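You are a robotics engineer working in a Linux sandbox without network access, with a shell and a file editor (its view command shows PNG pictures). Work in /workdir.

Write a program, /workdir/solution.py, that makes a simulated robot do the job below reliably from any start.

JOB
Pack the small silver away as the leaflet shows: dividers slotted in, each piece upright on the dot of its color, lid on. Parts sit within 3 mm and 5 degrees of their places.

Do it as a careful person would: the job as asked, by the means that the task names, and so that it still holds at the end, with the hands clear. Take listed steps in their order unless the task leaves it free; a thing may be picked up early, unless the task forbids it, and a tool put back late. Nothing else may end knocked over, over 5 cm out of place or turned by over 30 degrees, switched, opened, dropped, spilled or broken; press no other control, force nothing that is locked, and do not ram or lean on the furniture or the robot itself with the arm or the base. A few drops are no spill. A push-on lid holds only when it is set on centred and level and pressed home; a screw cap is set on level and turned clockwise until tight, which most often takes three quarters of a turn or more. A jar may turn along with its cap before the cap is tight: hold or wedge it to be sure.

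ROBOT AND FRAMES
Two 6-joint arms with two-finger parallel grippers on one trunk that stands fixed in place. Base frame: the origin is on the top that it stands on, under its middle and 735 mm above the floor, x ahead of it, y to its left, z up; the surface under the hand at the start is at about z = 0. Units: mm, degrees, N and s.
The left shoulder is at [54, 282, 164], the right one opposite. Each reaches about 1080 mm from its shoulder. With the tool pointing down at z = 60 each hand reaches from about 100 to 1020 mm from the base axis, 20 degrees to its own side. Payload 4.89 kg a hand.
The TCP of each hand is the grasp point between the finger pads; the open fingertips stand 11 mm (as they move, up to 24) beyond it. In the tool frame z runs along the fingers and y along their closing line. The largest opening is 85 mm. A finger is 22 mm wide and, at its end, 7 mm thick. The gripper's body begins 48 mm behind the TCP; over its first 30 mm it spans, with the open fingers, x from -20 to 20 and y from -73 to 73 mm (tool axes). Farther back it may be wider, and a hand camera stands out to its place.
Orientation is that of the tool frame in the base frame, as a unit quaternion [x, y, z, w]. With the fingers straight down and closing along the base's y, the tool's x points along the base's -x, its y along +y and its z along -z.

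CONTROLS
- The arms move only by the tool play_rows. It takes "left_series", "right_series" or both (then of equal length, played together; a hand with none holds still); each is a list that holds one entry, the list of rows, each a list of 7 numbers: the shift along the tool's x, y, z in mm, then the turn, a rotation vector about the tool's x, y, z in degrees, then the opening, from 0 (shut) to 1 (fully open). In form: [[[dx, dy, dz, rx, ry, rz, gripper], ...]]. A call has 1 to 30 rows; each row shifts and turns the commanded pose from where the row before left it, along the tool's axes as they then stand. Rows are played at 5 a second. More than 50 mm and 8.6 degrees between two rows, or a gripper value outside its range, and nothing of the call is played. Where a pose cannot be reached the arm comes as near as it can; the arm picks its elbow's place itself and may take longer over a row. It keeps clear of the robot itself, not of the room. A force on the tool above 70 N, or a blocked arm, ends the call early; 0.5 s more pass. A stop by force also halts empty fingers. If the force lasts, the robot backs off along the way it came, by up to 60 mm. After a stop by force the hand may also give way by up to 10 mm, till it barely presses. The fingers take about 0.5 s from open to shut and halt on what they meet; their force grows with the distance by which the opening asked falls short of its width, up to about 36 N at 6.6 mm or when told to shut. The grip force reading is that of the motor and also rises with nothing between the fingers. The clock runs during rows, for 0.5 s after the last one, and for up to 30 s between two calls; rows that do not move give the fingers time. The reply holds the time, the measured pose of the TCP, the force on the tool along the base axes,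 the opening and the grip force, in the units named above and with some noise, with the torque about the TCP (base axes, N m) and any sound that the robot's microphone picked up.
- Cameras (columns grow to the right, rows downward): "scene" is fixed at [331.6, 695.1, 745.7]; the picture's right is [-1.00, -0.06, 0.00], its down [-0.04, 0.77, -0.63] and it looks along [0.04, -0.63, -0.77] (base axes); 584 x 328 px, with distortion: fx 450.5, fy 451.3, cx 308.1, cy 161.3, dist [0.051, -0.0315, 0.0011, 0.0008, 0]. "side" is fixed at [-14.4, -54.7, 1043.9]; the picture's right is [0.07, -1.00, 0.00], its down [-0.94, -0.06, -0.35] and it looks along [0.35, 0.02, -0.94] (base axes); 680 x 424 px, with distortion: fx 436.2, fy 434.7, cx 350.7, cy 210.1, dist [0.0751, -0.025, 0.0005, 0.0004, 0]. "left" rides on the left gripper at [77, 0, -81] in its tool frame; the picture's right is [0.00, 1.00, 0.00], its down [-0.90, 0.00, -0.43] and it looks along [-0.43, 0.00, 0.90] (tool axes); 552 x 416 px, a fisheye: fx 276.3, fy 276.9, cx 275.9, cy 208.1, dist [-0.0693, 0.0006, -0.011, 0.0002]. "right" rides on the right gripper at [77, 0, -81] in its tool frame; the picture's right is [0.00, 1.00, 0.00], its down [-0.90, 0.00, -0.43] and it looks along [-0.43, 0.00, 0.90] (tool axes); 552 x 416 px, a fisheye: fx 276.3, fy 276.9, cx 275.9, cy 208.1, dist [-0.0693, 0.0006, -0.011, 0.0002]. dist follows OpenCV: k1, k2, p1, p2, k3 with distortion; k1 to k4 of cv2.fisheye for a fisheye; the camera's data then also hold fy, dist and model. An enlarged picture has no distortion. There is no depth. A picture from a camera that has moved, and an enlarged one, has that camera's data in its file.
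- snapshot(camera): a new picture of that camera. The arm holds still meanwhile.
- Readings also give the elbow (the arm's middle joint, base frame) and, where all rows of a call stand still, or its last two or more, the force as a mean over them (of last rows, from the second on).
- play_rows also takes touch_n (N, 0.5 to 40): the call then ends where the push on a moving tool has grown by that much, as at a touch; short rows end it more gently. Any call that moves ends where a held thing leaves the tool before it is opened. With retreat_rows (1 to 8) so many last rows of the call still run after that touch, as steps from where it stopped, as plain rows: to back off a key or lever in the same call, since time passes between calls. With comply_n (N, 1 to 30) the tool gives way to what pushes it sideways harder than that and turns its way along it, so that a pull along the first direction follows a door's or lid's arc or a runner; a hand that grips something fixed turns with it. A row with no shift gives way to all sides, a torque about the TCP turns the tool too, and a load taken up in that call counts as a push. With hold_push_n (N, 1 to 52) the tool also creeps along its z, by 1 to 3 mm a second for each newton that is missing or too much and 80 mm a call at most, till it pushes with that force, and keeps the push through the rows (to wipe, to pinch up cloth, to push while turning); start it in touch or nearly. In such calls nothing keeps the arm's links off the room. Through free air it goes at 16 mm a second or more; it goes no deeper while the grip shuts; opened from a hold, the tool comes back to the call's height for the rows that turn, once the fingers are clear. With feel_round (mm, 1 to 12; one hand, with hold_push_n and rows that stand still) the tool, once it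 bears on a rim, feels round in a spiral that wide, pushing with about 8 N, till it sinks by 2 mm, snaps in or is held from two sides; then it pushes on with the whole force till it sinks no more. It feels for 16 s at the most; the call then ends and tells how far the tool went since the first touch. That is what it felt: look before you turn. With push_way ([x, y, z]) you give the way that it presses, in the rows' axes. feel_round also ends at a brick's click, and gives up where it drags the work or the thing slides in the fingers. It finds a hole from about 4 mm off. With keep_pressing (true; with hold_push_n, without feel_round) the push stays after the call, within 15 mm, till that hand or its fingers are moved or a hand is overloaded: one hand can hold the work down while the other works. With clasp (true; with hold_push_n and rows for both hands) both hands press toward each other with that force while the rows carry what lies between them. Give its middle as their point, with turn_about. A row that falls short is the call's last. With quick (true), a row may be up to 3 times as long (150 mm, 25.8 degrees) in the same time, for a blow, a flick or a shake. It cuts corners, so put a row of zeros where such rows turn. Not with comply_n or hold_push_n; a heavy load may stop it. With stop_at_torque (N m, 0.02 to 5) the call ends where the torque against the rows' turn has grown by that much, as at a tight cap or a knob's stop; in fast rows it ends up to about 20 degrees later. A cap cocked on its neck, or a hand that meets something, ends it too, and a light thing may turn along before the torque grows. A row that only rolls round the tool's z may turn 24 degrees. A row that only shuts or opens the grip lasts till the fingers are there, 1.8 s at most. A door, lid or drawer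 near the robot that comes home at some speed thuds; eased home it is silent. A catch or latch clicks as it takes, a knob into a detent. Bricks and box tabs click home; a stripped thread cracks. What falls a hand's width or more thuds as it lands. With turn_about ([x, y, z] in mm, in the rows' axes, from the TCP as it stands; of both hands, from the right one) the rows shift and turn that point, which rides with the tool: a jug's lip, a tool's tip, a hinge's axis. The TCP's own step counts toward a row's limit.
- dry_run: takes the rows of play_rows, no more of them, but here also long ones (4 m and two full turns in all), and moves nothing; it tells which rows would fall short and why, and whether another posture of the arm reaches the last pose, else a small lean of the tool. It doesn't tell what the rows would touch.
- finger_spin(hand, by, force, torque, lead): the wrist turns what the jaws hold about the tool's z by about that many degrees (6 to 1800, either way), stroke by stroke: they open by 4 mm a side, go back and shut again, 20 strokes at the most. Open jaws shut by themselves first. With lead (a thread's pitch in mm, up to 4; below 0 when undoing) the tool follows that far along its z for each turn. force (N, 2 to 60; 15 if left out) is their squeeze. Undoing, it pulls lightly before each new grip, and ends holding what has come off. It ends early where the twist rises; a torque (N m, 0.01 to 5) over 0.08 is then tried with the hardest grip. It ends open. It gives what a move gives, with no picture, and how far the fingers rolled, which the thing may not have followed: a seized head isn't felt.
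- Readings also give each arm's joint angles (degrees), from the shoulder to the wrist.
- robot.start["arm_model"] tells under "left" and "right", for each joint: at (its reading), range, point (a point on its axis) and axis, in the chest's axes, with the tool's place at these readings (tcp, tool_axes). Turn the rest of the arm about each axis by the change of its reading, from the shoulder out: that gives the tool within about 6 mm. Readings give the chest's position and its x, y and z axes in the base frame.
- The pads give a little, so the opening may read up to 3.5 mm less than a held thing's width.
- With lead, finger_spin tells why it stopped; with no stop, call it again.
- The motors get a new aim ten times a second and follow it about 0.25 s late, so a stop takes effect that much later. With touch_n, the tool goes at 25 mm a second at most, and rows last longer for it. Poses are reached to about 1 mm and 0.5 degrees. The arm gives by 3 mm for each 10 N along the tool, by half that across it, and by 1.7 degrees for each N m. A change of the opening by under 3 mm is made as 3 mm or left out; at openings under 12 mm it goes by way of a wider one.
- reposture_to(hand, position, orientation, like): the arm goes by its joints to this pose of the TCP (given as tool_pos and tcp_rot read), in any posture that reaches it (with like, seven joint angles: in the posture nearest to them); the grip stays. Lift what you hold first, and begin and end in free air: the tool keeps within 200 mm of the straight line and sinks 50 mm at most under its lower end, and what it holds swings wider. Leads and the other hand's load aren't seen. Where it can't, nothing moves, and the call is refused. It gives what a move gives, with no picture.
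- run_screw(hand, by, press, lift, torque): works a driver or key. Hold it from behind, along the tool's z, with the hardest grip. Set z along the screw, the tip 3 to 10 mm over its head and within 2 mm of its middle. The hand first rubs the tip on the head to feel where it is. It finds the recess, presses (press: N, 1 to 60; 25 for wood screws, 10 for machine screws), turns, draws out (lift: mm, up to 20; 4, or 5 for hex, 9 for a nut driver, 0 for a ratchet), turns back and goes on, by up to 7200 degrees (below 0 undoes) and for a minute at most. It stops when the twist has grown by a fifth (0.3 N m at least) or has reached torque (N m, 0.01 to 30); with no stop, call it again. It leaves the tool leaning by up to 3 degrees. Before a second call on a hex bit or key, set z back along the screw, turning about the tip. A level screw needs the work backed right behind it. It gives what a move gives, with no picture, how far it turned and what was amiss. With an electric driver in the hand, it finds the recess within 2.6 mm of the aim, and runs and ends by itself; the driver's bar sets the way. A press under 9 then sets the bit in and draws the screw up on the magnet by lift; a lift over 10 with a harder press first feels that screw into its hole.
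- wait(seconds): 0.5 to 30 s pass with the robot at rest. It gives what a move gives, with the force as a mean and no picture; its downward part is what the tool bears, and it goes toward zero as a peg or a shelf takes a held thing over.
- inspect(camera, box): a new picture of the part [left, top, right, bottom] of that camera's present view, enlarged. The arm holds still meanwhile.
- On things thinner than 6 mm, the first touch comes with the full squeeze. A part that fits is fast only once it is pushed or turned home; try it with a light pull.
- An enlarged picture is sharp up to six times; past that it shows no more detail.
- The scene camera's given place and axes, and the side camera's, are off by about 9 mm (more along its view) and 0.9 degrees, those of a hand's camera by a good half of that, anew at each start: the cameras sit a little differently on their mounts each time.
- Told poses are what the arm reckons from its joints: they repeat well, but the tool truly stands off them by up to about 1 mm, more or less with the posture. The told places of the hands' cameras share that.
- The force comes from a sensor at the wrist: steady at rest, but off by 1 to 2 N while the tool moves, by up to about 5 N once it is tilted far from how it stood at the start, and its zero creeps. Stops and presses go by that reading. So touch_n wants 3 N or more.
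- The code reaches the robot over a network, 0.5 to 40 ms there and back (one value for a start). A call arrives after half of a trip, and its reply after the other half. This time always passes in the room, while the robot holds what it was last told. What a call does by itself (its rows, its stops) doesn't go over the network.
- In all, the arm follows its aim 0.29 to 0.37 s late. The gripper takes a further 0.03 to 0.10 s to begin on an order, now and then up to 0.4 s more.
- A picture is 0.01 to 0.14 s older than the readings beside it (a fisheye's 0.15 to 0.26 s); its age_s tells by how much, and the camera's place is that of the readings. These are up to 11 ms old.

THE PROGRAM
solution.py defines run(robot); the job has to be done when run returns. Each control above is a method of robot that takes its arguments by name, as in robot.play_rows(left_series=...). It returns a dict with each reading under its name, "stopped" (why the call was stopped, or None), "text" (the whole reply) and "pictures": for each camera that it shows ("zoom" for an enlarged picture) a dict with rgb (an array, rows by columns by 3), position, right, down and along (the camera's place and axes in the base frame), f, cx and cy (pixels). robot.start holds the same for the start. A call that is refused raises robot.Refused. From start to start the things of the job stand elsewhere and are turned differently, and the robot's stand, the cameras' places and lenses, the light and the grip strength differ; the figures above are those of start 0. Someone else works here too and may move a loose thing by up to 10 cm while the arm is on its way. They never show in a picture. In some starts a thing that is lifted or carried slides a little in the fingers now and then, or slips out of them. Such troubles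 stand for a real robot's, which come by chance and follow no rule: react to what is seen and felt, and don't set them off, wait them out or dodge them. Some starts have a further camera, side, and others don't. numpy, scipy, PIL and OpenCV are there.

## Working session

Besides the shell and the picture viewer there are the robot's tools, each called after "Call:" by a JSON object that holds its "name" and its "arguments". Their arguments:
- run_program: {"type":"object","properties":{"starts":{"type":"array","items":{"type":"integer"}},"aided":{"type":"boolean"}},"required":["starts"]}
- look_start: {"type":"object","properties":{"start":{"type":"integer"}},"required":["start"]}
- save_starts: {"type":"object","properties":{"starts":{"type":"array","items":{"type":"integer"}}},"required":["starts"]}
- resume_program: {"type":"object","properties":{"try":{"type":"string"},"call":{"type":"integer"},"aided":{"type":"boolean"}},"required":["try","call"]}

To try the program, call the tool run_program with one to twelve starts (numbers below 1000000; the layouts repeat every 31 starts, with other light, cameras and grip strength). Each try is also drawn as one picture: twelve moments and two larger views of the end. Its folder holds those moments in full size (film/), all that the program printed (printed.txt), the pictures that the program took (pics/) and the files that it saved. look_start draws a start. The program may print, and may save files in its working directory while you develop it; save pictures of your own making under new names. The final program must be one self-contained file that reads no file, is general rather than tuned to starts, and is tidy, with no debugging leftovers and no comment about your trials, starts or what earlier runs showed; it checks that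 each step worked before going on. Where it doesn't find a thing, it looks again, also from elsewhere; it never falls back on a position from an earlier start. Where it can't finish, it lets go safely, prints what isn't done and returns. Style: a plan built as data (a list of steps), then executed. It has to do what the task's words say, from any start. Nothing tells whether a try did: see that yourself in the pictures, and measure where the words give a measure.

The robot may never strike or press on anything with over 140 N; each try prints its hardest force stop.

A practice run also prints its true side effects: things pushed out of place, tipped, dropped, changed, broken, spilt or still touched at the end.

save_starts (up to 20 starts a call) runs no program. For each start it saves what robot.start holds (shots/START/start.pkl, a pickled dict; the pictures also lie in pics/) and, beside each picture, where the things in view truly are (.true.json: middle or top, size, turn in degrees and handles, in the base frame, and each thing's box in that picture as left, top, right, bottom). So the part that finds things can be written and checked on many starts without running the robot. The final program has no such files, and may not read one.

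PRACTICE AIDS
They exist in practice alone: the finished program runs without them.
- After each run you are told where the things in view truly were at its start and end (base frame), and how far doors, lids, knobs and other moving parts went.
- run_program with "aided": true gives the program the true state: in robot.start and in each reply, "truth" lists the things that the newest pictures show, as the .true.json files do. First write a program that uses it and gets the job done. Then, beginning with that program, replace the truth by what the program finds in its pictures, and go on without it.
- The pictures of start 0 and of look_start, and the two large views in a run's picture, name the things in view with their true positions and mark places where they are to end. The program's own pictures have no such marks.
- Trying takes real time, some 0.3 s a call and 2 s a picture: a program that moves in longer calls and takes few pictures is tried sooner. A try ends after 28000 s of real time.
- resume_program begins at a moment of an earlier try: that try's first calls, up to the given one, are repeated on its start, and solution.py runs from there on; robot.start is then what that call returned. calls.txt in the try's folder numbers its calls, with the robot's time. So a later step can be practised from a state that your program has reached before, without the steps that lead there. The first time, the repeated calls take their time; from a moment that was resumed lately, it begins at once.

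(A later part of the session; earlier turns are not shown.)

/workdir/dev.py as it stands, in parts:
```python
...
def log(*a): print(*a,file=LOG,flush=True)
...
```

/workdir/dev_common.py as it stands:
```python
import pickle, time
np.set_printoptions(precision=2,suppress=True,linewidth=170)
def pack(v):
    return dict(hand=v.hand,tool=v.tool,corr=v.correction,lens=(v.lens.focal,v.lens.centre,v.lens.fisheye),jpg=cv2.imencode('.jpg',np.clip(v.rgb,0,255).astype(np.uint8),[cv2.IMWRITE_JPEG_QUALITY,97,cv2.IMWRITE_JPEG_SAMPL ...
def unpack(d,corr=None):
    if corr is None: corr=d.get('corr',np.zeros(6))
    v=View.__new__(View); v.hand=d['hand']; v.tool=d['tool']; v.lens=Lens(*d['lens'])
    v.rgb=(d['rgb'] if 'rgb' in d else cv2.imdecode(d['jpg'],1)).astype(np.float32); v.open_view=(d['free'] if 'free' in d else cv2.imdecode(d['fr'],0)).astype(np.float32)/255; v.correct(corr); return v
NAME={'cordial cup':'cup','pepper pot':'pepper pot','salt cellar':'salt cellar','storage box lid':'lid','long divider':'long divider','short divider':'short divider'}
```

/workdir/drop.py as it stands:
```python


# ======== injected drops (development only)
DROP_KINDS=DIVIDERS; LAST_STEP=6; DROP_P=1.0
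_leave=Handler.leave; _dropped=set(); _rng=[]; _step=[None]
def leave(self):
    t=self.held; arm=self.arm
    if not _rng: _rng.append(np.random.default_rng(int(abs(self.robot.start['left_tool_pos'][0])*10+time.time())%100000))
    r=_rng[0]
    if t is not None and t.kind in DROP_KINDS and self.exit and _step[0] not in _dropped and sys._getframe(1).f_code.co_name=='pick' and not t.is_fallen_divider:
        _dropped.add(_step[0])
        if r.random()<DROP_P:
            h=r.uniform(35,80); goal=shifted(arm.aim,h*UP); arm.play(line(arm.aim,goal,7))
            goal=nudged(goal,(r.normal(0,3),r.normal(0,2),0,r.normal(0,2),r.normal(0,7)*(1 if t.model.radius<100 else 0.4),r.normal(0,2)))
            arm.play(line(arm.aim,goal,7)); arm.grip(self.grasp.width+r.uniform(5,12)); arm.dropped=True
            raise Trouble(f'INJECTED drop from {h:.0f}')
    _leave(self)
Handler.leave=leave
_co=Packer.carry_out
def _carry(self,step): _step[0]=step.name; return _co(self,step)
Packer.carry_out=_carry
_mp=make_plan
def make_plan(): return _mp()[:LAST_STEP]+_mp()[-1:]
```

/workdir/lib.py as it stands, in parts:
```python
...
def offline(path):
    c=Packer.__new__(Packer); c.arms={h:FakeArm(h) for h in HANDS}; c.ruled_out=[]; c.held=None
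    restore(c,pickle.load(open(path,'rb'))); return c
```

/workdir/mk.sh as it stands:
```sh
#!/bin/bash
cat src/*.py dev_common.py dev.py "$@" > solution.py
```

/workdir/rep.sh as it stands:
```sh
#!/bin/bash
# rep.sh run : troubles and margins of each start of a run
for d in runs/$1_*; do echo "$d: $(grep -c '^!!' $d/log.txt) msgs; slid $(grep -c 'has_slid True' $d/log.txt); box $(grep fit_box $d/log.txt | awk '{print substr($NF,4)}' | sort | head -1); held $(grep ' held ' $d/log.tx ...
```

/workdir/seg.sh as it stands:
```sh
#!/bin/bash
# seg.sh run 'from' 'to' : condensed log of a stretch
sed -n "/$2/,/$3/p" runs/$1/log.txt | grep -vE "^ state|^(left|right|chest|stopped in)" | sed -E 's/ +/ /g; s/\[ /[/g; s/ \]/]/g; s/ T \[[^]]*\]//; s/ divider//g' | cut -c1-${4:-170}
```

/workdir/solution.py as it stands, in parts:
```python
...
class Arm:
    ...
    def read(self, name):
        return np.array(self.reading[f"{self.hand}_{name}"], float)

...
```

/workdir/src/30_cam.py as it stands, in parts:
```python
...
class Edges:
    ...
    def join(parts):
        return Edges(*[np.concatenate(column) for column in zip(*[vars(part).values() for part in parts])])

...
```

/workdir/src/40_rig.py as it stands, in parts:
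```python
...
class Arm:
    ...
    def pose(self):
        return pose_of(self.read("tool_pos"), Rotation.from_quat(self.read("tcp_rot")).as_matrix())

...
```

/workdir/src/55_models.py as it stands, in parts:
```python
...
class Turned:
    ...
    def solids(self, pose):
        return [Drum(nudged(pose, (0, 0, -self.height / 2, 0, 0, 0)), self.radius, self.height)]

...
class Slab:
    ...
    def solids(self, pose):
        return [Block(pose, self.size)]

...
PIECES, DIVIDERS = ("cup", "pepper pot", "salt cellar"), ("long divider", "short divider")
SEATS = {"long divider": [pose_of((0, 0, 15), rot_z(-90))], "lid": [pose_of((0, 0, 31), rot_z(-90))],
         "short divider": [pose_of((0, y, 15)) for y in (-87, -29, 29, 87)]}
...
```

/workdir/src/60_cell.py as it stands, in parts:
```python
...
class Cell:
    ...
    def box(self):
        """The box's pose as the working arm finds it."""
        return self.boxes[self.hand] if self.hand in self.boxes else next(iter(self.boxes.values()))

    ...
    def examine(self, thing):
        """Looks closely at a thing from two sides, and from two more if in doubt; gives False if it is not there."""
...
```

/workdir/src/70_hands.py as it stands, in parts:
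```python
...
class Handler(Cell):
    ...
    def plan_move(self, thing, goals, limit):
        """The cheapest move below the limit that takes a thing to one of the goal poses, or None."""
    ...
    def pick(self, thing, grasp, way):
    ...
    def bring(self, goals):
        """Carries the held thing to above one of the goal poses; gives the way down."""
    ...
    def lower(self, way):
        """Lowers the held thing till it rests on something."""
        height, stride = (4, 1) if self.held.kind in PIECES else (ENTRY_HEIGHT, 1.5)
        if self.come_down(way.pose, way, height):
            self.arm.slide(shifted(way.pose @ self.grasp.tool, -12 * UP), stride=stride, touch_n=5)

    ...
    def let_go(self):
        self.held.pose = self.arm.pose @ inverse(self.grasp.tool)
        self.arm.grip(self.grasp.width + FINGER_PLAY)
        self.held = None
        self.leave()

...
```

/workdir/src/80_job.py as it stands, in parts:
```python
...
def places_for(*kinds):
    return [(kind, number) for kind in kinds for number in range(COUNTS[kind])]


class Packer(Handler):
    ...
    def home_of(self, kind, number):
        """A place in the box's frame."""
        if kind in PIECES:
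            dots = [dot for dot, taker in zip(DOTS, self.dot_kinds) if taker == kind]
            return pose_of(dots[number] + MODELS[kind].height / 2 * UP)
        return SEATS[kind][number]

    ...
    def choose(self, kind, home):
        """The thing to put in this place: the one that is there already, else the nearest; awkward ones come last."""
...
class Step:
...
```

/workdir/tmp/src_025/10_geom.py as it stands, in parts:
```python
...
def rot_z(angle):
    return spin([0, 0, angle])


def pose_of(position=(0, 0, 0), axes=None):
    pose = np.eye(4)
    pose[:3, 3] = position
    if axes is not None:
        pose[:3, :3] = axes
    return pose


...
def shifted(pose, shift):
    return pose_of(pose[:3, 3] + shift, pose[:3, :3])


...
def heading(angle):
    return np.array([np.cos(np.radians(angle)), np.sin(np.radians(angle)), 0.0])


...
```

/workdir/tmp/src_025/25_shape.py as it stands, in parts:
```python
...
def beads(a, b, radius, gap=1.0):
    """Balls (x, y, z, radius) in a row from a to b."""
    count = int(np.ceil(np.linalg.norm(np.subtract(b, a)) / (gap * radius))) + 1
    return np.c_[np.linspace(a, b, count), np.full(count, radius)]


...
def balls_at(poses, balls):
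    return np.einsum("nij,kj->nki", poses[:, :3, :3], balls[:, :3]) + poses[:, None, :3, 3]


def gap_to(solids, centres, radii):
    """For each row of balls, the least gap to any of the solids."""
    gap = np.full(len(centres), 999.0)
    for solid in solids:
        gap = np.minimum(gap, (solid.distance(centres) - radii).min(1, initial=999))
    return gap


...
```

Call:
{"name": "run_program", "arguments": {"starts": [123,125,126], "aided": true}}

```text
start 123: the program ran to its end; ended at 2000 s after 1291 calls; force stops 0; side effects: none; picture: runs/027_start123/film.png
truly, at the start (base frame, mm): long divider middle [315.0, 157.0, 23.0], turned 0.0 degrees; short divider middle [240.0, 217.0, 23.0], turned 0.0 degrees; short divider middle [240.0, 277.0, 23.0], turned 0.0 degrees; short divider middle [390.0, 217.0, 23.0], turned 0.0 degrees; short divider middle [390.0, 277.0, 23.0], turned 0.0 degrees; salt cellar middle [190.0, -321.0, 32.0], turned 151.0 degrees; cordial cup middle [296.0, -340.0, 36.0], turned 44.0 degrees; cordial cup middle [435.0, -391.0, 36.0], turned -80.0 degrees; cordial cup middle [351.0, -258.0, 36.0], turned -90.0 degrees; pepper pot middle [191.0, -253.0, 36.0], turned -81.0 degrees; pepper pot middle [330.0, -432.0, 36.0], turned -105.0 degrees; cordial cup middle [191.0, -388.0, 36.0], turned -152.0 degrees; cordial cup middle [261.0, -491.0, 19.0], turned -179.0 degrees; cordial cup middle [99.0, -123.0, 28.0], turned 149.0 degrees; salt cellar middle [411.0, -249.0, 32.0], turned 145.0 degrees; storage box lid middle [403.0, -53.0, 52.0], turned -90.0 degrees
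truly, at the end (base frame, mm): long divider middle [236.0, -53.0, 35.0], turned -90.0 degrees; short divider middle [235.0, -140.0, 35.0], turned 0.0 degrees; short divider middle [235.0, 34.0, 35.0], turned 180.0 degrees; short divider middle [235.0, -82.0, 35.0], turned 180.0 degrees; short divider middle [236.0, -24.0, 35.0], turned 0.0 degrees; salt cellar middle [190.0, -321.0, 32.0], turned 151.0 degrees; cordial cup middle [296.0, -340.0, 36.0], turned 44.0 degrees; cordial cup middle [435.0, -391.0, 36.0], turned -80.0 degrees; cordial cup middle [351.0, -258.0, 36.0], turned -90.0 degrees; pepper pot middle [191.0, -253.0, 36.0], turned -81.0 degrees; pepper pot middle [330.0, -432.0, 36.0], turned -105.0 degrees; cordial cup middle [191.0, -388.0, 36.0], turned -152.0 degrees; cordial cup middle [261.0, -491.0, 19.0], turned -179.0 degrees; cordial cup middle [99.0, -123.0, 28.0], turned 149.0 degrees; salt cellar middle [411.0, -249.0, 32.0], turned 145.0 degrees; storage box lid middle [403.0, -53.0, 52.0], turned -90.0 degrees
pack long divider 1 of 1: INJECTED drop from 56
pack long divider 1 of 1: the long divider is not between the fingers
pack short divider 1 of 4: INJECTED drop from 47
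pack short divider 2 of 4: INJECTED drop from 35
pack short divider 3 of 4: INJECTED drop from 64
pack short divider 4 of 4: the fingers missed the short divider
STOP 1065 stopped in row 2 (right hand): the held thing left the tool; the commanded pose is now the measured one
STOP 1066 stopped in row 1 (right hand): the held thing left the tool; the commanded pose is now the measured one
pack short divider 4 of 4: the left arm was stopped in row 1 (right hand): the held thing left the tool; the commanded pose is now the measured one
pack short divider 4 of 4: INJECTED drop from 69
The box is packed and its lid is on.

start 125: the program ran to its end; ended at 1373 s after 865 calls; force stops 0; side effects: none; picture: runs/027_start125/film.png
truly, at the start (base frame, mm): long divider middle [315.0, 257.0, 23.0], turned 0.0 degrees; short divider middle [240.0, 317.0, 23.0], turned 0.0 degrees; short divider middle [240.0, 377.0, 23.0], turned 0.0 degrees; short divider middle [390.0, 317.0, 23.0], turned 0.0 degrees; short divider middle [390.0, 377.0, 23.0], turned 0.0 degrees; salt cellar middle [80.0, -83.0, 24.0], turned 89.0 degrees; cordial cup middle [165.0, -186.0, 36.0], turned -136.0 degrees; cordial cup middle [467.0, -267.0, 36.0], turned 123.0 degrees; cordial cup middle [351.0, -158.0, 36.0], turned -90.0 degrees; pepper pot middle [267.0, -212.0, 36.0], turned -81.0 degrees; pepper pot middle [392.0, -301.0, 36.0], turned 71.0 degrees; cordial cup middle [97.0, -293.0, 19.0], turned -83.0 degrees; cordial cup middle [273.0, -308.0, 36.0], turned -90.0 degrees; cordial cup middle [212.0, -288.0, 36.0], turned 133.0 degrees; salt cellar middle [429.0, -158.0, 32.0], turned -90.0 degrees; storage box lid middle [403.0, 47.0, 52.0], turned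 -90.0 degrees
truly, at the end (base frame, mm): long divider middle [236.0, 47.0, 35.0], turned -90.0 degrees; short divider middle [236.0, -40.0, 35.0], turned 0.0 degrees; short divider middle [235.0, 18.0, 35.0], turned 0.0 degrees; short divider middle [236.0, 76.0, 35.0], turned 0.0 degrees; short divider middle [236.0, 134.0, 35.0], turned 180.0 degrees; salt cellar middle [80.0, -83.0, 24.0], turned 89.0 degrees; cordial cup middle [165.0, -186.0, 36.0], turned -136.0 degrees; cordial cup middle [467.0, -267.0, 36.0], turned 123.0 degrees; cordial cup middle [351.0, -158.0, 36.0], turned -90.0 degrees; pepper pot middle [267.0, -212.0, 36.0], turned -82.0 degrees; pepper pot middle [392.0, -301.0, 36.0], turned 71.0 degrees; cordial cup middle [97.0, -293.0, 19.0], turned -83.0 degrees; cordial cup middle [273.0, -308.0, 36.0], turned -90.0 degrees; cordial cup middle [212.0, -288.0, 36.0], turned 133.0 degrees; salt cellar middle [429.0, -158.0, 32.0], turned -90.0 degrees; storage box lid middle [403.0, 47.0, 52.0], turned -90.0 degrees
pack long divider 1 of 1: INJECTED drop from 52
pack short divider 1 of 4: INJECTED drop from 73
pack short divider 2 of 4: INJECTED drop from 43
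pack short divider 3 of 4: INJECTED drop from 62
STOP 761 stopped in row 10 (right hand): the held thing left the tool; the commanded pose is now the measured one
pack short divider 4 of 4: the right arm was stopped in row 10 (right hand): the held thing left the tool; the commanded pose is now the measured one
The box is packed and its lid is on.

start 126: the program ran to its end; ended at 1736 s after 1154 calls; force stops 0; side effects: none; picture: runs/027_start126/film.png
truly, at the start (base frame, mm): long divider middle [315.0, 207.0, 23.0], turned 0.0 degrees; short divider middle [240.0, 267.0, 23.0], turned 0.0 degrees; short divider middle [240.0, 327.0, 23.0], turned 0.0 degrees; short divider middle [390.0, 267.0, 23.0], turned 0.0 degrees; short divider middle [390.0, 327.0, 23.0], turned 0.0 degrees; salt cellar middle [262.0, -313.0, 32.0], turned 21.0 degrees; cordial cup middle [18.0, -178.0, 28.0], turned 117.0 degrees; cordial cup middle [404.0, -270.0, 36.0], turned 9.0 degrees; cordial cup middle [351.0, -199.0, 36.0], turned -113.0 degrees; pepper pot middle [221.0, -201.0, 36.0], turned -166.0 degrees; pepper pot middle [394.0, -395.0, 36.0], turned -169.0 degrees; cordial cup middle [88.0, -88.0, 28.0], turned -55.0 degrees; cordial cup middle [245.0, -392.0, 36.0], turned -162.0 degrees; cordial cup middle [77.0, -255.0, 28.0], turned 147.0 degrees; salt cellar middle [429.0, -208.0, 32.0], turned -90.0 degrees; storage box lid middle [403.0, -3.0, 52.0], turned -90.0 degrees
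truly, at the end (base frame, mm): long divider middle [236.0, -2.0, 35.0], turned -90.0 degrees; short divider middle [236.0, -90.0, 35.0], turned 0.0 degrees; short divider middle [236.0, -32.0, 35.0], turned 0.0 degrees; short divider middle [236.0, 26.0, 35.0], turned 0.0 degrees; short divider middle [236.0, 84.0, 35.0], turned 0.0 degrees; salt cellar middle [262.0, -313.0, 32.0], turned 20.0 degrees; cordial cup middle [18.0, -178.0, 28.0], turned 117.0 degrees; cordial cup middle [404.0, -270.0, 36.0], turned 9.0 degrees; cordial cup middle [351.0, -199.0, 36.0], turned -114.0 degrees; pepper pot middle [221.0, -201.0, 36.0], turned -166.0 degrees; pepper pot middle [394.0, -395.0, 36.0], turned -169.0 degrees; cordial cup middle [88.0, -88.0, 28.0], turned -55.0 degrees; cordial cup middle [245.0, -392.0, 36.0], turned -162.0 degrees; cordial cup middle [77.0, -255.0, 28.0], turned 147.0 degrees; salt cellar middle [429.0, -208.0, 32.0], turned -90.0 degrees; storage box lid middle [403.0, -3.0, 52.0], turned -90.0 degrees
pack long divider 1 of 1: INJECTED drop from 69
pack short divider 1 of 4: INJECTED drop from 45
pack short divider 2 of 4: INJECTED drop from 62
pack short divider 3 of 4: INJECTED drop from 52
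pack short divider 4 of 4: INJECTED drop from 41
The box is packed and its lid is on.
```

```bash
cd /workdir && sed "s/^DROP_KINDS=.*/DROP_KINDS=PIECES+('lid',); LAST_STEP=17; DROP_P=0.6/; s/if r.random()<DROP_P:/if r.random()<DROP_P or t.kind=='lid':/" drop.py > drop2.py && ./mk.sh drop2.py && python3 -c "import ast;ast.parse(open('solution.py').read())"
```

```text
(no output)
```

Call:
{"name": "run_program", "arguments": {"starts": [127,128,129], "aided": true}}

```text
start 127: the program ran to its end; ended at 2291 s after 1574 calls; force stops 0; side effects: none; picture: runs/028_start127/film.png
truly, at the start (base frame, mm): long divider middle [315.0, 257.0, 23.0], turned 0.0 degrees; short divider middle [240.0, 317.0, 23.0], turned 0.0 degrees; short divider middle [240.0, 377.0, 23.0], turned 0.0 degrees; short divider middle [390.0, 317.0, 23.0], turned 0.0 degrees; short divider middle [390.0, 377.0, 23.0], turned 0.0 degrees; salt cellar middle [135.0, -169.0, 27.0], turned 180.0 degrees; cordial cup middle [374.0, -234.0, 36.0], turned 119.0 degrees; cordial cup middle [351.0, -158.0, 36.0], turned -90.0 degrees; pepper pot middle [237.0, -199.0, 36.0], turned -119.0 degrees; pepper pot middle [394.0, -310.0, 36.0], turned -86.0 degrees; cordial cup middle [213.0, -262.0, 36.0], turned -5.0 degrees; cordial cup middle [178.0, -336.0, 36.0], turned 33.0 degrees; cordial cup middle [302.0, -235.0, 36.0], turned -65.0 degrees; salt cellar middle [429.0, -158.0, 32.0], turned -90.0 degrees; storage box lid middle [403.0, 47.0, 52.0], turned -90.0 degrees; silver box leaflet middle [590.0, 47.0, 133.0], turned -90.0 degrees
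truly, at the end (base frame, mm): long divider middle [236.0, 47.0, 35.0], turned -90.0 degrees; short divider middle [235.0, -40.0, 35.0], turned 0.0 degrees; short divider middle [236.0, 76.0, 35.0], turned 0.0 degrees; short divider middle [236.0, 18.0, 35.0], turned 0.0 degrees; short divider middle [236.0, 134.0, 35.0], turned 0.0 degrees; salt cellar middle [265.0, 162.0, 44.0], turned 90.0 degrees; cordial cup middle [205.0, -11.0, 48.0], turned 62.0 degrees; cordial cup middle [265.0, 47.0, 48.0], turned 142.0 degrees; cordial cup middle [265.0, -11.0, 48.0], turned -126.0 degrees; pepper pot middle [265.0, -68.0, 48.0], turned -123.0 degrees; pepper pot middle [204.0, 163.0, 48.0], turned -42.0 degrees; cordial cup middle [206.0, 106.0, 48.0], turned 16.0 degrees; cordial cup middle [265.0, 105.0, 48.0], turned 69.0 degrees; cordial cup middle [205.0, 47.0, 48.0], turned -49.0 degrees; salt cellar middle [204.0, -70.0, 44.0], turned -124.0 degrees; storage box lid middle [235.0, 47.0, 63.0], turned -90.0 degrees
pack long divider 1 of 1: the long divider has slid in the fingers
STOP 239 stopped in row 6 (left hand): the held thing left the tool; the commanded pose is now the measured one
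pack long divider 1 of 1: the left arm was stopped in row 6 (left hand): the held thing left the tool; the commanded pose is now the measured one
STOP 528 stopped in row 8 (right hand): the held thing left the tool; the commanded pose is now the measured one
pack short divider 4 of 4: the right arm was stopped in row 8 (right hand): the held thing left the tool; the commanded pose is now the measured one
STOP 671 stopped in row 6 (left hand): the held thing left the tool; the commanded pose is now the measured one
pack short divider 4 of 4: the left arm was stopped in row 6 (left hand): the held thing left the tool; the commanded pose is now the measured one
pack cup 1 of 6: INJECTED drop from 37
pack cup 6 of 6: INJECTED drop from 75
pack salt cellar 1 of 2: INJECTED drop from 57
pack salt cellar 2 of 2: INJECTED drop from 71
check the pieces and put the lid on: INJECTED drop from 41
The box is packed and its lid is on.

start 128: the program ran to its end; ended at 2228 s after 1574 calls; force stops 0; side effects: none; picture: runs/028_start128/film.png
truly, at the start (base frame, mm): long divider middle [315.0, 257.0, 23.0], turned 0.0 degrees; short divider middle [240.0, 317.0, 23.0], turned 0.0 degrees; short divider middle [240.0, 377.0, 23.0], turned 0.0 degrees; short divider middle [390.0, 317.0, 23.0], turned 0.0 degrees; short divider middle [390.0, 377.0, 23.0], turned 0.0 degrees; salt cellar middle [263.0, -193.0, 32.0], turned -149.0 degrees; cordial cup middle [115.0, -42.0, 28.0], turned 139.0 degrees; cordial cup middle [288.0, -399.0, 19.0], turned 0.0 degrees; cordial cup middle [351.0, -158.0, 36.0], turned -90.0 degrees; pepper pot middle [52.0, -170.0, 28.0], turned -98.0 degrees; pepper pot middle [402.0, -335.0, 36.0], turned 93.0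 degrees; cordial cup middle [335.0, -291.0, 36.0], turned -161.0 degrees; cordial cup middle [193.0, -346.0, 36.0], turned -96.0 degrees; cordial cup middle [91.0, -238.0, 28.0], turned 12.0 degrees; salt cellar middle [439.0, -170.0, 32.0], turned -73.0 degrees; storage box lid middle [403.0, 47.0, 52.0], turned -90.0 degrees
truly, at the end (base frame, mm): long divider middle [236.0, 47.0, 35.0], turned -90.0 degrees; short divider middle [236.0, -40.0, 35.0], turned 0.0 degrees; short divider middle [235.0, 76.0, 35.0], turned 0.0 degrees; short divider middle [236.0, 18.0, 35.0], turned 0.0 degrees; short divider middle [236.0, 134.0, 35.0], turned 0.0 degrees; salt cellar middle [205.0, -70.0, 44.0], turned 166.0 degrees; cordial cup middle [205.0, 105.0, 48.0], turned 31.0 degrees; cordial cup middle [265.0, 105.0, 48.0], turned -10.0 degrees; cordial cup middle [205.0, -10.0, 48.0], turned -88.0 degrees; pepper pot middle [265.0, -70.0, 48.0], turned -114.0 degrees; pepper pot middle [205.0, 164.0, 48.0], turned 174.0 degrees; cordial cup middle [206.0, 47.0, 48.0], turned -126.0 degrees; cordial cup middle [264.0, 47.0, 48.0], turned -30.0 degrees; cordial cup middle [264.0, -12.0, 48.0], turned 17.0 degrees; salt cellar middle [265.0, 163.0, 44.0], turned -78.0 degrees; storage box lid middle [236.0, 46.0, 63.0], turned -90.0 degrees
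pack cup 1 of 6: INJECTED drop from 47
pack cup 2 of 6: INJECTED drop from 39
pack cup 3 of 6: INJECTED drop from 54
pack cup 6 of 6: INJECTED drop from 57
pack pepper pot 1 of 2: INJECTED drop from 41
pack pepper pot 2 of 2: INJECTED drop from 43
pack salt cellar 1 of 2: INJECTED drop from 48
check the pieces and put the lid on: INJECTED drop from 72
The box is packed and its lid is on.

start 129: the program ran to its end; ended at 2000 s after 1424 calls; force stops 0; side effects: none; picture: runs/028_start129/film.png
truly, at the start (base frame, mm): long divider middle [315.0, 257.0, 23.0], turned 0.0 degrees; short divider middle [240.0, 317.0, 23.0], turned 0.0 degrees; short divider middle [240.0, 377.0, 23.0], turned 0.0 degrees; short divider middle [390.0, 317.0, 23.0], turned 0.0 degrees; short divider middle [390.0, 377.0, 23.0], turned 0.0 degrees; salt cellar middle [83.0, -145.0, 24.0], turned -33.0 degrees; cordial cup middle [277.0, -147.0, 36.0], turned 101.0 degrees; cordial cup middle [317.0, -412.0, 18.0], turned -10.0 degrees; cordial cup middle [351.0, -158.0, 36.0], turned -90.0 degrees; pepper pot middle [61.0, -245.0, 28.0], turned -61.0 degrees; pepper pot middle [394.0, -341.0, 36.0], turned -22.0 degrees; cordial cup middle [264.0, -223.0, 36.0], turned 141.0 degrees; cordial cup middle [175.0, -314.0, 36.0], turned -59.0 degrees; cordial cup middle [351.0, -233.0, 36.0], turned -90.0 degrees; salt cellar middle [429.0, -158.0, 32.0], turned -90.0 degrees; storage box lid middle [403.0, 47.0, 52.0], turned -90.0 degrees
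truly, at the end (base frame, mm): long divider middle [235.0, 47.0, 35.0], turned -90.0 degrees; short divider middle [236.0, -40.0, 35.0], turned 0.0 degrees; short divider middle [236.0, 76.0, 35.0], turned 0.0 degrees; short divider middle [236.0, 18.0, 35.0], turned 0.0 degrees; short divider middle [236.0, 134.0, 35.0], turned 0.0 degrees; salt cellar middle [205.0, -70.0, 44.0], turned -52.0 degrees; cordial cup middle [205.0, -12.0, 48.0], turned 120.0 degrees; cordial cup middle [266.0, 104.0, 48.0], turned 156.0 degrees; cordial cup middle [264.0, -11.0, 48.0], turned -81.0 degrees; pepper pot middle [264.0, -69.0, 48.0], turned 99.0 degrees; pepper pot middle [206.0, 162.0, 48.0], turned 2.0 degrees; cordial cup middle [205.0, 47.0, 48.0], turned 165.0 degrees; cordial cup middle [205.0, 105.0, 48.0], turned -37.0 degrees; cordial cup middle [265.0, 46.0, 48.0], turned -64.0 degrees; salt cellar middle [265.0, 163.0, 44.0], turned -81.0 degrees; storage box lid middle [235.0, 46.0, 63.0], turned -90.0 degrees
pack cup 1 of 6: INJECTED drop from 54
pack cup 3 of 6: INJECTED drop from 46
pack cup 3 of 6: the cup is not between the fingers
pack cup 3 of 6: a cup is not where it was
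pack cup 6 of 6: INJECTED drop from 68
pack pepper pot 2 of 2: INJECTED drop from 58
check the pieces and put the lid on: INJECTED drop from 58
The box is packed and its lid is on.
```

```bash
cd /workdir && cp -r src tmp/src_028 && ./rep.sh 028 && grep -c "CRASH\|Traceback" runs/028_*/log.txt runs/027_*/log.txt; ./seg.sh 028_start127 "== pack long" "== pack short divider 1" 150 | grep -v "fit_box\|slab lid\|find_box\|hold_push\|^head\|^STOP.*time" | head -40; ./seg.sh 028_start127 "== pack short divider 4" "== pack cup 1" 150 | grep -v "fit_box\|slab lid\|find_box\|hold_push\|^head\|confirm" | head -50; for n in 239 528 671; do grep -A8 "^STOP $n time" runs/028_start127/log.txt | grep tool_pos; done
```

```text
runs/028_start127: 13 msgs; slid 1; box 0.80; held !! !! ; maxcost 9.6; moves 18; catches 0.4 0.2 -0.8 -0.5 -0.4 
runs/028_start128: 9 msgs; slid 0; box 0.77; held 0.56 0.65 ; maxcost 9.3; moves 17; catches -0.0 0.8 0.5 -0.1 -0.6 
runs/028_start129: 8 msgs; slid 0; box 0.77; held 0.58 0.69 ; maxcost 8.1; moves 17; catches -0.3 -0.3 -0.7 -0.2 0.0 
runs/028_start127/log.txt:0
runs/028_start128/log.txt:0
runs/028_start129/log.txt:0
runs/027_start123/log.txt:0
runs/027_start125/log.txt:0
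runs/027_start126/log.txt:0
== pack long 1 of 1 c156 145s
 fit12 c162 slab long sh=0.78 at=[315.1 256.7 23.] mv=0.2/0.0 t=0.0 y=-180.0 err=[0.1 -0.3 0.] tt=0
 next_move c162 0.1s long [315.13 256.73 23.] tilt 0 -> right cost 0.4/0.1 slant 0 legs 2 goals 1 [235.09 46.94 35.65]
 fit13 c166 confirm long sh=0.98 at=[314.8 257. 23.] mv=0.4/0.0 t=0.0 y=0.1 err=[-0.2 0. 0.] tt=0
 fit14 c176 confirm long sh=0.95 at=[315.1 257.3 23.] mv=0.5/0.0 t=0.0 y=0.0 err=[0.1 0.3 0.] tt=0
 pick c178 10.0s opening 2.7 F [0.4 -0.7 -0.9]
 fit15 c182 has_slid True err=[-0. 0. 0.3] ttilt=1
!! pack long 1 of 1: the long has slid in the fingers
 call 194 {'touch_n': 5} pos [317.1, 256.6, 50.1] F [0.8, 0.1, 0.5] touch []
 lower c194 10.0s short 6.2 goal [315.25 256.93 23.] 0.04
 press_home c195 2.1s short -0.5
 put_back c197 17.7s done
 fit17 c223 slab long sh=0.82 at=[316.5 256.1 23.] mv=1.5/0.0 t=0.0 y=0.1 err=[-0.5 -0.9 0.] tt=0
 next_move c223 0.1s long [316.47 256.07 23.] tilt 0 -> left cost 0.8/0.6 slant 0 legs 2 goals 1 [234.55 46.59 34.92]
 fit18 c227 confirm long sh=1.00 at=[316.5 256.4 23.] mv=0.3/0.0 t=0.0 y=0.1 err=[-0.5 -0.6 0.] tt=0
 fit19 c237 confirm long sh=1.00 at=[316.5 256.4 23.] mv=0.4/0.0 t=0.0 y=0.1 err=[-0.5 -0.6 0.] tt=0
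!! STOP 239 stopped in row 6 (left hand): the held thing left the tool; the commanded pose is now the measured one
!! pack long 1 of 1: the left arm was stopped in row 6 (left hand): the held thing left the tool; the commanded pose is now the measured one
 stock2 c265 3 ['long']
 candidates c265 6.9s long [314. 258. 23.]0? [234.55 46.59 34.92]0? [338. 64. 23.]0? [320. 316. 23.]0? [322. 376. 23.]0? [336. 24. 23.]0? [220. 256. 2
 fit21 c271 slab long sh=0.80 at=[317.1 256.7 23.] mv=3.4/0.1 t=0.0 y=-179.9 err=[0.1 -0.3 0.] tt=0
 fit22 c277 slab long sh=0.81 at=[317. 256.9 23.] mv=0.3/0.0 t=0.0 y=-179.9 err=[-0. -0.1 0.] tt=0
 next_move c277 0.1s long [316.95 256.93 23.] tilt 0 -> left cost 0.3/0.2 slant 0 legs 2 goals 1 [234.55 46.59 34.92]
 fit23 c281 confirm long sh=0.97 at=[317.2 256.5 23.] mv=0.5/0.0 t=0.0 y=0.1 err=[0.2 -0.5 0.] tt=0
 fit24 c291 confirm long sh=0.98 at=[317. 256.6 23.] mv=0.3/0.0 t=0.0 y=0.1 err=[-0. -0.4 0.] tt=0
 pick c293 11.3s opening 2.7 F [-0.5 -0.4 -0.6]
 fit25 c297 has_slid False err=[-0.5 -0.6 -0.1] ttilt=0
 fit26 c308 has_slid False err=[-0.3 -0.3 0.5] ttilt=0
 call 315 {'touch_n': 4} pos [234.6, 46.1, 55.7] F [-0.2, -0.4, 0.4] touch []
 slot_in c315 15.4s short 0.4 goal [234.55 46.59 34.92] -90.03
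 call 321 {'touch_n': 5} pos [238.0, 165.4, 73.8] F [-0.4, 0.0, 1.6] touch []
 call 327 {'touch_n': 5} pos [238.4, -72.7, 73.7] F [-0.6, -0.2, 1.6] touch []
 feel_ends c329 12.3s [-0.93 -1.43]
== pack short 1 of 4 c329 289s
== pack short 4 of 4 c505 437s
 fit42 c512 slab short sh=0.92 at=[390.2 376.6 23.] mv=0.3/0.1 t=0.0 y=180.0 err=[0.2 -0.4 0.] tt=0
 next_move c512 0.1s short [390.17 376.57 23.] tilt 0 -> right cost 7.8/5.0 slant 0 legs 2 goals 1 [235.05 133.94 35.65]
!! STOP 528 stopped in row 8 (right hand): the held thing left the tool; the commanded pose is now the measured one
STOP 528 time: 835.4
!! pack short 4 of 4: the right arm was stopped in row 8 (right hand): the held thing left the tool; the commanded pose is now the measured one
 stock3 c558 3 ['short']
 candidates c558 3.3s short [390. 388. 9.5]90? [234.5 -40.41 34.92]0? [234.54 17.59 34.92]0? [234.57 75.59 34.92]0? [234.6 133.59 34.92]0? [530. 206. 
 fit46 c564 slab short sh=0.96 at=[391.8 391.2 16.9] mv=8.3/29.9 t=119.9 y=179.7 err=[-0.2 -0.8 -0.1] tt=120
 fit47 c570 slab short sh=0.95 at=[391.9 391.1 16.4] mv=0.5/0.1 t=119.8 y=179.7 err=[-0.1 -0.9 -0.6] tt=120
 plan_shove c570 1.8s tilt 120 at [391.88 391.1 16.4] left [391.75 366.08 41.17] -> [391.83 383.08 41.17] yaw -0
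 stand_up c583 10.5s done
 fit48 c590 slab short sh=0.81 at=[391.6 399.1 9.5] mv=6.0/0.2 t=90.0 y=179.9 err=[-0.4 -0.9 -0.5] tt=90
 plan_passing c590 0.5s tilt 90 pinches 20 right pinch 15 w 30.0 cost 2.0/10.9 take -45 at [335.1 329.04 175.]
 call 608 {'touch_n': 4} pos [377.0, 399.6, 30.8] F [-0.1, -0.5, 1.3] touch []
 pick c613 18.6s opening 30.0 F [0.1 -0.5 -0.8]
 call 645 {'touch_n': 5} pos [435.2, 376.3, 49.3] F [0.3, 0.3, 1.1] touch []
 lower c645 10.4s short 1.9 goal [390.06 376.88 23.] -179.94
 press_home c646 1.9s short 1.7
 put_back c648 17.0s done
 stand_up c648 60.6s done
 fit51 c655 slab short sh=0.96 at=[388.9 376.2 23.] mv=1.3/0.2 t=0.0 y=-179.8 err=[-0.1 -0.8 0.] tt=0
 next_move c655 0.1s short [388.95 376.23 23.] tilt 0 -> left cost 7.4/4.2 slant 0 legs 2 goals 1 [234.6 133.59 34.92]
!! STOP 671 stopped in row 6 (left hand): the held thing left the tool; the commanded pose is now the measured one
STOP 671 time: 1080.0
!! pack short 4 of 4: the left arm was stopped in row 6 (left hand): the held thing left the tool; the commanded pose is now the measured one
 stock4 c701 3 ['short']
 candidates c701 3.4s short [388. 376. 23.]0? [235.12 -40.06 35.65]0? [235.1 17.94 35.65]0? [235.07 75.94 35.65]0? [235.05 133.94 35.65]0? [284. 144. 
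 fit55 c707 slab short sh=0.97 at=[389. 376.2 23.] mv=1.0/0.3 t=0.0 y=-179.7 err=[0. -0.8 0.] tt=0
 fit56 c713 slab short sh=0.96 at=[389.1 376.3 23.] mv=0.1/0.0 t=0.0 y=-179.6 err=[0.1 -0.7 0.] tt=0
 next_move c713 0.1s short [389.06 376.3 23.] tilt 0 -> right cost 8.6/4.8 slant 0 legs 2 goals 1 [235.05 133.94 35.65]
 pick c730 14.0s opening 2.7 F [0.4 0.3 -0.6]
 fit59 c734 has_slid False err=[-0.6 0.4 0.1] ttilt=1
 fit60 c745 has_slid False err=[-0.6 0.1 0.1] ttilt=0
 call 752 {'touch_n': 4} pos [252.8, 134.1, 55.2] F [0.2, 0.1, 1.3] touch []
 slot_in c752 16.4s short -0.4 goal [235.05 133.94 35.65] -179.98
 call 758 {'touch_n': 5} pos [203.7, 137.3, 74.1] F [0.2, 0.3, 2.3] touch []
 call 764 {'touch_n': 5} pos [266.9, 137.3, 74.2] F [0.3, -0.1, 1.3] touch []
 feel_ends c766 11.5s [-1.26 -1.26]
== pack cup 1 of 6 c766 665s
left_tool_pos: [316.7, 256.1, 81.8]
left_tool_pos: [-266.8, 682.7, 270.2]
left_tool_pos: [407.0, 376.1, 79.0]
```

```bash
cd /workdir && cat > t29.py <<'EOF'
from lib import *
import re,sys
def first_state(run): return f'runs/{run}/state'+re.search(r'state(\d+)',open(f'runs/{run}/log.txt').read()).group(1)+'.pkl'
rng=np.random.default_rng(int(sys.argv[1]))
for run in sys.argv[2:]:
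  for trial in range(6):
    c=offline(first_state(run)); lid=[t for t in c.things if t.kind=='lid'][0]; p0=lid.pose
    for _ in range(3000):
        d=rng.uniform(30,100)*heading(rng.uniform(0,360)); lid.pose=pose_of(p0[:3,3]+d,rot_z(rng.normal(0,4))@p0[:3,:3])
        dense=np.concatenate([beads((-153,s*66,z),(153,s*66,z),2,2) for s in(-1,1) for z in(-25,0,25)]+[beads((s*153,-66,z),(s*153,66,z),2,2) for s in(-1,1) for z in(-25,0,25)])
        g=gap_to(c.solids(lid),balls_at(lid.pose[None],dense),0)[0]
        if g>4 and gap_to(lid.solids(),np.array([[t.centre for t in c.things if t is not lid]]),0)[0]>5: break
    else: print('none'); continue
    out=[]
    for kind,n in places_for(*DIVIDERS,*PIECES):
        home=c.home_of(kind,n); t=c.choose(kind,home); goal=c.box@home
        m=c.plan_move(t,[goal],45) if t.tilt<8 else True
        out.append('  -' if m is True else f'{m.cost:3.0f}' if m else ' NO'); t.pose,t.home=goal,home
    m=c.plan_move(lid,[c.box@SEATS['lid'][0]],45)
    print(run[-3:],d[:2].round(),f'gap {g:.0f}',''.join(out),f'lid {m.cost:.0f}' if m else 'lid NO',flush=True)
EOF
export OMP_NUM_THREADS=1 OPENBLAS_NUM_THREADS=1; (timeout 500 python3 t29.py 1 028_start127 027_start126 > tmp/o1 2>&1 & timeout 500 python3 t29.py 2 026_start121 028_start129 > tmp/o2 2>&1; wait); cat tmp/o1 tmp/o2
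```

```text
127 [-27. -27.] gap 7   0  8  8  8  8  2  2  2  2  2  3  3  3  1  - lid 0
127 [-19. -24.] gap 8   0  8  8  8  8  2  2  2  2  2  3  3  3  1  - lid 0
127 [-34.  26.] gap 5   8  8  8  8  8  2  2  2  2  2  4  3  3  1  - lid 0
127 [-28.  27.] gap 4   8  8  8  8  8  2  2  2  2  2  3  3  3  1  - lid 0
127 [-9. 43.] gap 4   2  8  8  8  8  2  2  2  2  2  3  3  3  1  - lid 0
127 [-30. -21.] gap 8   0  8  8  8  8  2  2  2  2  2  3  3  3  1  - lid 0
126 [-29.  14.] gap 6   8  8  8  8  8  2  2  2  2  2  2  3  3  1  1 lid 0
126 [-31.  27.] gap 6   8  8  8  8  8  2  2  2  2  2  3  3  3  1  2 lid 0
126 [ 7. 35.] gap 13   0  8  8  8  8  2  2  2  2  2  2  3  3  1  1 lid 0
126 [-7. 41.] gap 7   1  8  8  8  8  2  2  2  2  2  2  3  3  1  1 lid 0
126 [-20.  23.] gap 6   8  8  8  8  8  2  2  2  2  2  2  3  3  1  1 lid 0
126 [-5. 35.] gap 13   0  8  8  8  8  2  2  2  2  2  2  3  3  1  1 lid 0
121 [ 9. 33.] gap 9   0  8  8  8  8  2  2  2  2  2  2  4  3  1  1 lid 0
121 [-8. 33.] gap 16   1  8  8  8  8  2  2  2  2  2  2  4  3  1  1 lid 0
121 [-14.  28.] gap 20   8  8  8  8  8  2  2  2  2  2  2  4  3  1  1 lid 0
121 [-33.  -5.] gap 5   0  8  8  8  8  2  2  2  2  2  2  4  3  1  2 lid 0
121 [-30. -25.] gap 8   0  8  8  8  8  2  2  2  2  2  2  4  3  1  1 lid 0
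121 [-21. -26.] gap 7   0  8  8  8  8  2  2  2  2  2  2  4  3  1  1 lid 0
129 [-18. -28.] gap 8   0  8  8  8  8  2  2  2  2  2  -  3  3  1  1 lid 0
129 [  3. -30.] gap 5   0  8  8  8  8  2  2  2  2  2  -  3  3  1  1 lid 0
129 [ 8. 33.] gap 11   0  8  8  8  8  2  2  2  2  2  -  3  3  1  1 lid 0
129 [  7. -32.] gap 5   0  8  8  8  8  2  2  2  2  2  -  3  3  1  2 lid 0
129 [ 5. 37.] gap 8   0  8  8  8  8  2  2  2  2  2  -  3  3  1  1 lid 0
129 [-0. 36.] gap 6   6  8  8  8  8  2  2  2  2  2  -  3  3  1  1 lid 0
```

```bash
cd /workdir && cat > lidmove.py <<'EOF'


# ======== injected lid move (development only)
def _move_lid(self):
    lid=[t for t in self.things if t.kind=='lid'][0]; self.examine(lid); p0=lid.pose
    m=self.plan_move(lid,[shifted(p0,(-24,28,0))],45)
    self.pick(lid,m.grasp,m.fetch); self.lower(self.bring(m.goals)); self.let_go(); lid.pose=p0
_mp=make_plan
def make_plan(): p=_mp(); return p[:1]+[Step('move lid',_move_lid)]+p[1:3]+p[-1:]
EOF
./mk.sh lidmove.py; cat > unused.py <<'EOF'
import ast,glob,re,collections
src=''.join(open(f).read() for f in sorted(glob.glob('src/*.py')))
tree=ast.parse(src); defs=[]
for n in ast.walk(tree):
    if isinstance(n,(ast.FunctionDef,ast.ClassDef)): defs.append(n.name)
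for n in tree.body+[m for c in tree.body if isinstance(c,ast.ClassDef) for m in c.body]:
    if isinstance(n,ast.Assign):
        for t in n.targets: defs+=[x.id for x in ast.walk(t) if isinstance(x,ast.Name)]
    if isinstance(n,(ast.Import,ast.ImportFrom)): defs+=[a.asname or a.name for a in n.names]
used=collections.Counter([n.id for n in ast.walk(tree) if isinstance(n,ast.Name) and isinstance(n.ctx,ast.Load)]+[n.attr for n in ast.walk(tree) if isinstance(n,ast.Attribute) and isinstance(n.ctx,ast.Load)])
print('unused defs',[d for d in defs if not used[d]])
print('unused attrs',{n.attr for n in ast.walk(tree) if isinstance(n,ast.Attribute) and isinstance(n.ctx,ast.Store) and not used[n.attr]})
import builtins
G=set(defs)|set(dir(builtins))
for f in ast.walk(tree):
    if isinstance(f,ast.FunctionDef):
        st={n.id for n in ast.walk(f) if isinstance(n,ast.Name) and isinstance(n.ctx,ast.Store)}|{a.arg for g in ast.walk(f) if isinstance(g,ast.arguments) for a in g.args+[x for x in (g.vararg,g.kwarg) if x]}
        ld={n.id for n in ast.walk(f) if isinstance(n,ast.Name) and isinstance(n.ctx,ast.Load)}
        u=st-ld-{'_','self'}
        if u: print('unused local',f.name,u)
for top in tree.body:
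    for f in ([top] if isinstance(top,ast.FunctionDef) else [m for m in top.body if isinstance(m,ast.FunctionDef)] if isinstance(top,ast.ClassDef) else []):
        st={n.id for n in ast.walk(f) if isinstance(n,ast.Name) and isinstance(n.ctx,ast.Store)}|{a.arg for g in ast.walk(f) if isinstance(g,ast.arguments) for a in g.args+[x for x in (g.vararg,g.kwarg) if x]}|{h.name for h in ast.walk(f) if isinstance(h,ast.ExceptHandler)}
        ld={n.id for n in ast.walk(f) if isinstance(n,ast.Name) and isinstance(n.ctx,ast.Load)}
        if ld-st-G: print('UNDEFINED',f.name,ld-st-G)
L=src.split('\n'); print(len(L),'lines; >120:',sum(len(l)>120 for l in L),'>130:',sum(len(l)>130 for l in L), 'max',max(map(len,L)))
print([l.strip() for l in L if re.search(r'#(?! ---)',l)])
EOF
python3 unused.py
```

```text
unused defs ['posture_of', 'run', 'on_level']
unused attrs set()
2416 lines; >120: 31 >130: 7 max 135
['# Its frame lies in the middle of its floor, with y along its length.', "# A thing's frame lies at its middle, with z up when it stands as it should.", "home: np.ndarray = None  # its place in the box's frame, once it is packed", 'snags: int = 0  # how often no way was found to take it']
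```

Call:
{"name": "run_program", "arguments": {"starts": [131,132], "aided": true}}

```text
start 131: the program ran to its end; ended at 618 s after 404 calls; force stops 0; side effects: none; picture: runs/029_start131/film.png
truly, at the start (base frame, mm): long divider middle [315.0, 257.0, 23.0], turned 0.0 degrees; short divider middle [240.0, 317.0, 23.0], turned 0.0 degrees; short divider middle [240.0, 377.0, 23.0], turned 0.0 degrees; short divider middle [390.0, 317.0, 23.0], turned 0.0 degrees; short divider middle [390.0, 377.0, 23.0], turned 0.0 degrees; salt cellar middle [165.0, -155.0, 32.0], turned 34.0 degrees; cordial cup middle [30.0, -163.0, 28.0], turned -135.0 degrees; cordial cup middle [416.0, -248.0, 36.0], turned -128.0 degrees; cordial cup middle [351.0, -158.0, 36.0], turned -90.0 degrees; pepper pot middle [273.0, -158.0, 36.0], turned -90.0 degrees; pepper pot middle [407.0, -333.0, 36.0], turned 54.0 degrees; cordial cup middle [101.0, 16.0, 28.0], turned -172.0 degrees; cordial cup middle [245.0, -332.0, 36.0], turned 165.0 degrees; cordial cup middle [339.0, -219.0, 36.0], turned 49.0 degrees; salt cellar middle [444.0, -174.0, 32.0], turned -40.0 degrees; storage box lid middle [403.0, 47.0, 52.0], turned -90.0 degrees
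truly, at the end (base frame, mm): long divider middle [235.0, 47.0, 35.0], turned -90.0 degrees; short divider middle [235.0, -40.0, 35.0], turned 0.0 degrees; short divider middle [240.0, 377.0, 23.0], turned 0.0 degrees; short divider middle [390.0, 317.0, 23.0], turned 0.0 degrees; short divider middle [390.0, 377.0, 23.0], turned 0.0 degrees; salt cellar middle [165.0, -155.0, 32.0], turned 34.0 degrees; cordial cup middle [30.0, -163.0, 28.0], turned -135.0 degrees; cordial cup middle [416.0, -248.0, 36.0], turned -128.0 degrees; cordial cup middle [351.0, -158.0, 36.0], turned -90.0 degrees; pepper pot middle [273.0, -158.0, 36.0], turned -90.0 degrees; pepper pot middle [407.0, -333.0, 36.0], turned 54.0 degrees; cordial cup middle [101.0, 16.0, 28.0], turned -172.0 degrees; cordial cup middle [245.0, -332.0, 36.0], turned 165.0 degrees; cordial cup middle [339.0, -219.0, 36.0], turned 49.0 degrees; salt cellar middle [444.0, -174.0, 32.0], turned -41.0 degrees; storage box lid middle [379.0, 75.0, 52.0], turned -91.0 degrees
pack long divider 1 of 1: something is in the way to the long divider
The box is packed and its lid is on.

start 132: the program ran to its end; ended at 659 s after 417 calls; force stops 0; side effects: none; picture: runs/029_start132/film.png
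truly, at the start (base frame, mm): long divider middle [315.0, 257.0, 23.0], turned 0.0 degrees; short divider middle [240.0, 317.0, 23.0], turned 0.0 degrees; short divider middle [240.0, 377.0, 23.0], turned 0.0 degrees; short divider middle [390.0, 317.0, 23.0], turned 0.0 degrees; short divider middle [390.0, 377.0, 23.0], turned 0.0 degrees; salt cellar middle [261.0, -178.0, 32.0], turned 159.0 degrees; cordial cup middle [437.0, -301.0, 36.0], turned -26.0 degrees; cordial cup middle [351.0, -158.0, 36.0], turned -90.0 degrees; pepper pot middle [335.0, -250.0, 36.0], turned 158.0 degrees; pepper pot middle [363.0, -344.0, 36.0], turned -94.0 degrees; cordial cup middle [116.0, -109.0, 28.0], turned 35.0 degrees; cordial cup middle [206.0, -304.0, 36.0], turned 170.0 degrees; cordial cup middle [117.0, 101.0, 28.0], turned -128.0 degrees; salt cellar middle [417.0, -172.0, 32.0], turned 116.0 degrees; storage box lid middle [403.0, 47.0, 52.0], turned -90.0 degrees; silver box leaflet middle [592.0, 62.0, 133.0], turned -91.0 degrees
truly, at the end (base frame, mm): long divider middle [235.0, 48.0, 35.0], turned -90.0 degrees; short divider middle [235.0, -40.0, 35.0], turned 0.0 degrees; short divider middle [240.0, 377.0, 23.0], turned 0.0 degrees; short divider middle [390.0, 317.0, 23.0], turned 0.0 degrees; short divider middle [390.0, 377.0, 23.0], turned 0.0 degrees; salt cellar middle [261.0, -178.0, 32.0], turned 159.0 degrees; cordial cup middle [437.0, -301.0, 36.0], turned -26.0 degrees; cordial cup middle [351.0, -158.0, 36.0], turned -90.0 degrees; pepper pot middle [335.0, -250.0, 36.0], turned 158.0 degrees; pepper pot middle [363.0, -344.0, 36.0], turned -94.0 degrees; cordial cup middle [116.0, -109.0, 28.0], turned 35.0 degrees; cordial cup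 middle [206.0, -304.0, 36.0], turned 170.0 degrees; cordial cup middle [117.0, 101.0, 28.0], turned -128.0 degrees; salt cellar middle [417.0, -172.0, 32.0], turned 116.0 degrees; storage box lid middle [379.0, 75.0, 52.0], turned -90.0 degrees; silver box leaflet middle [592.0, 62.0, 133.0], turned -91.0 degrees
pack long divider 1 of 1: something is in the way to the long divider
The box is packed and its lid is on.
```

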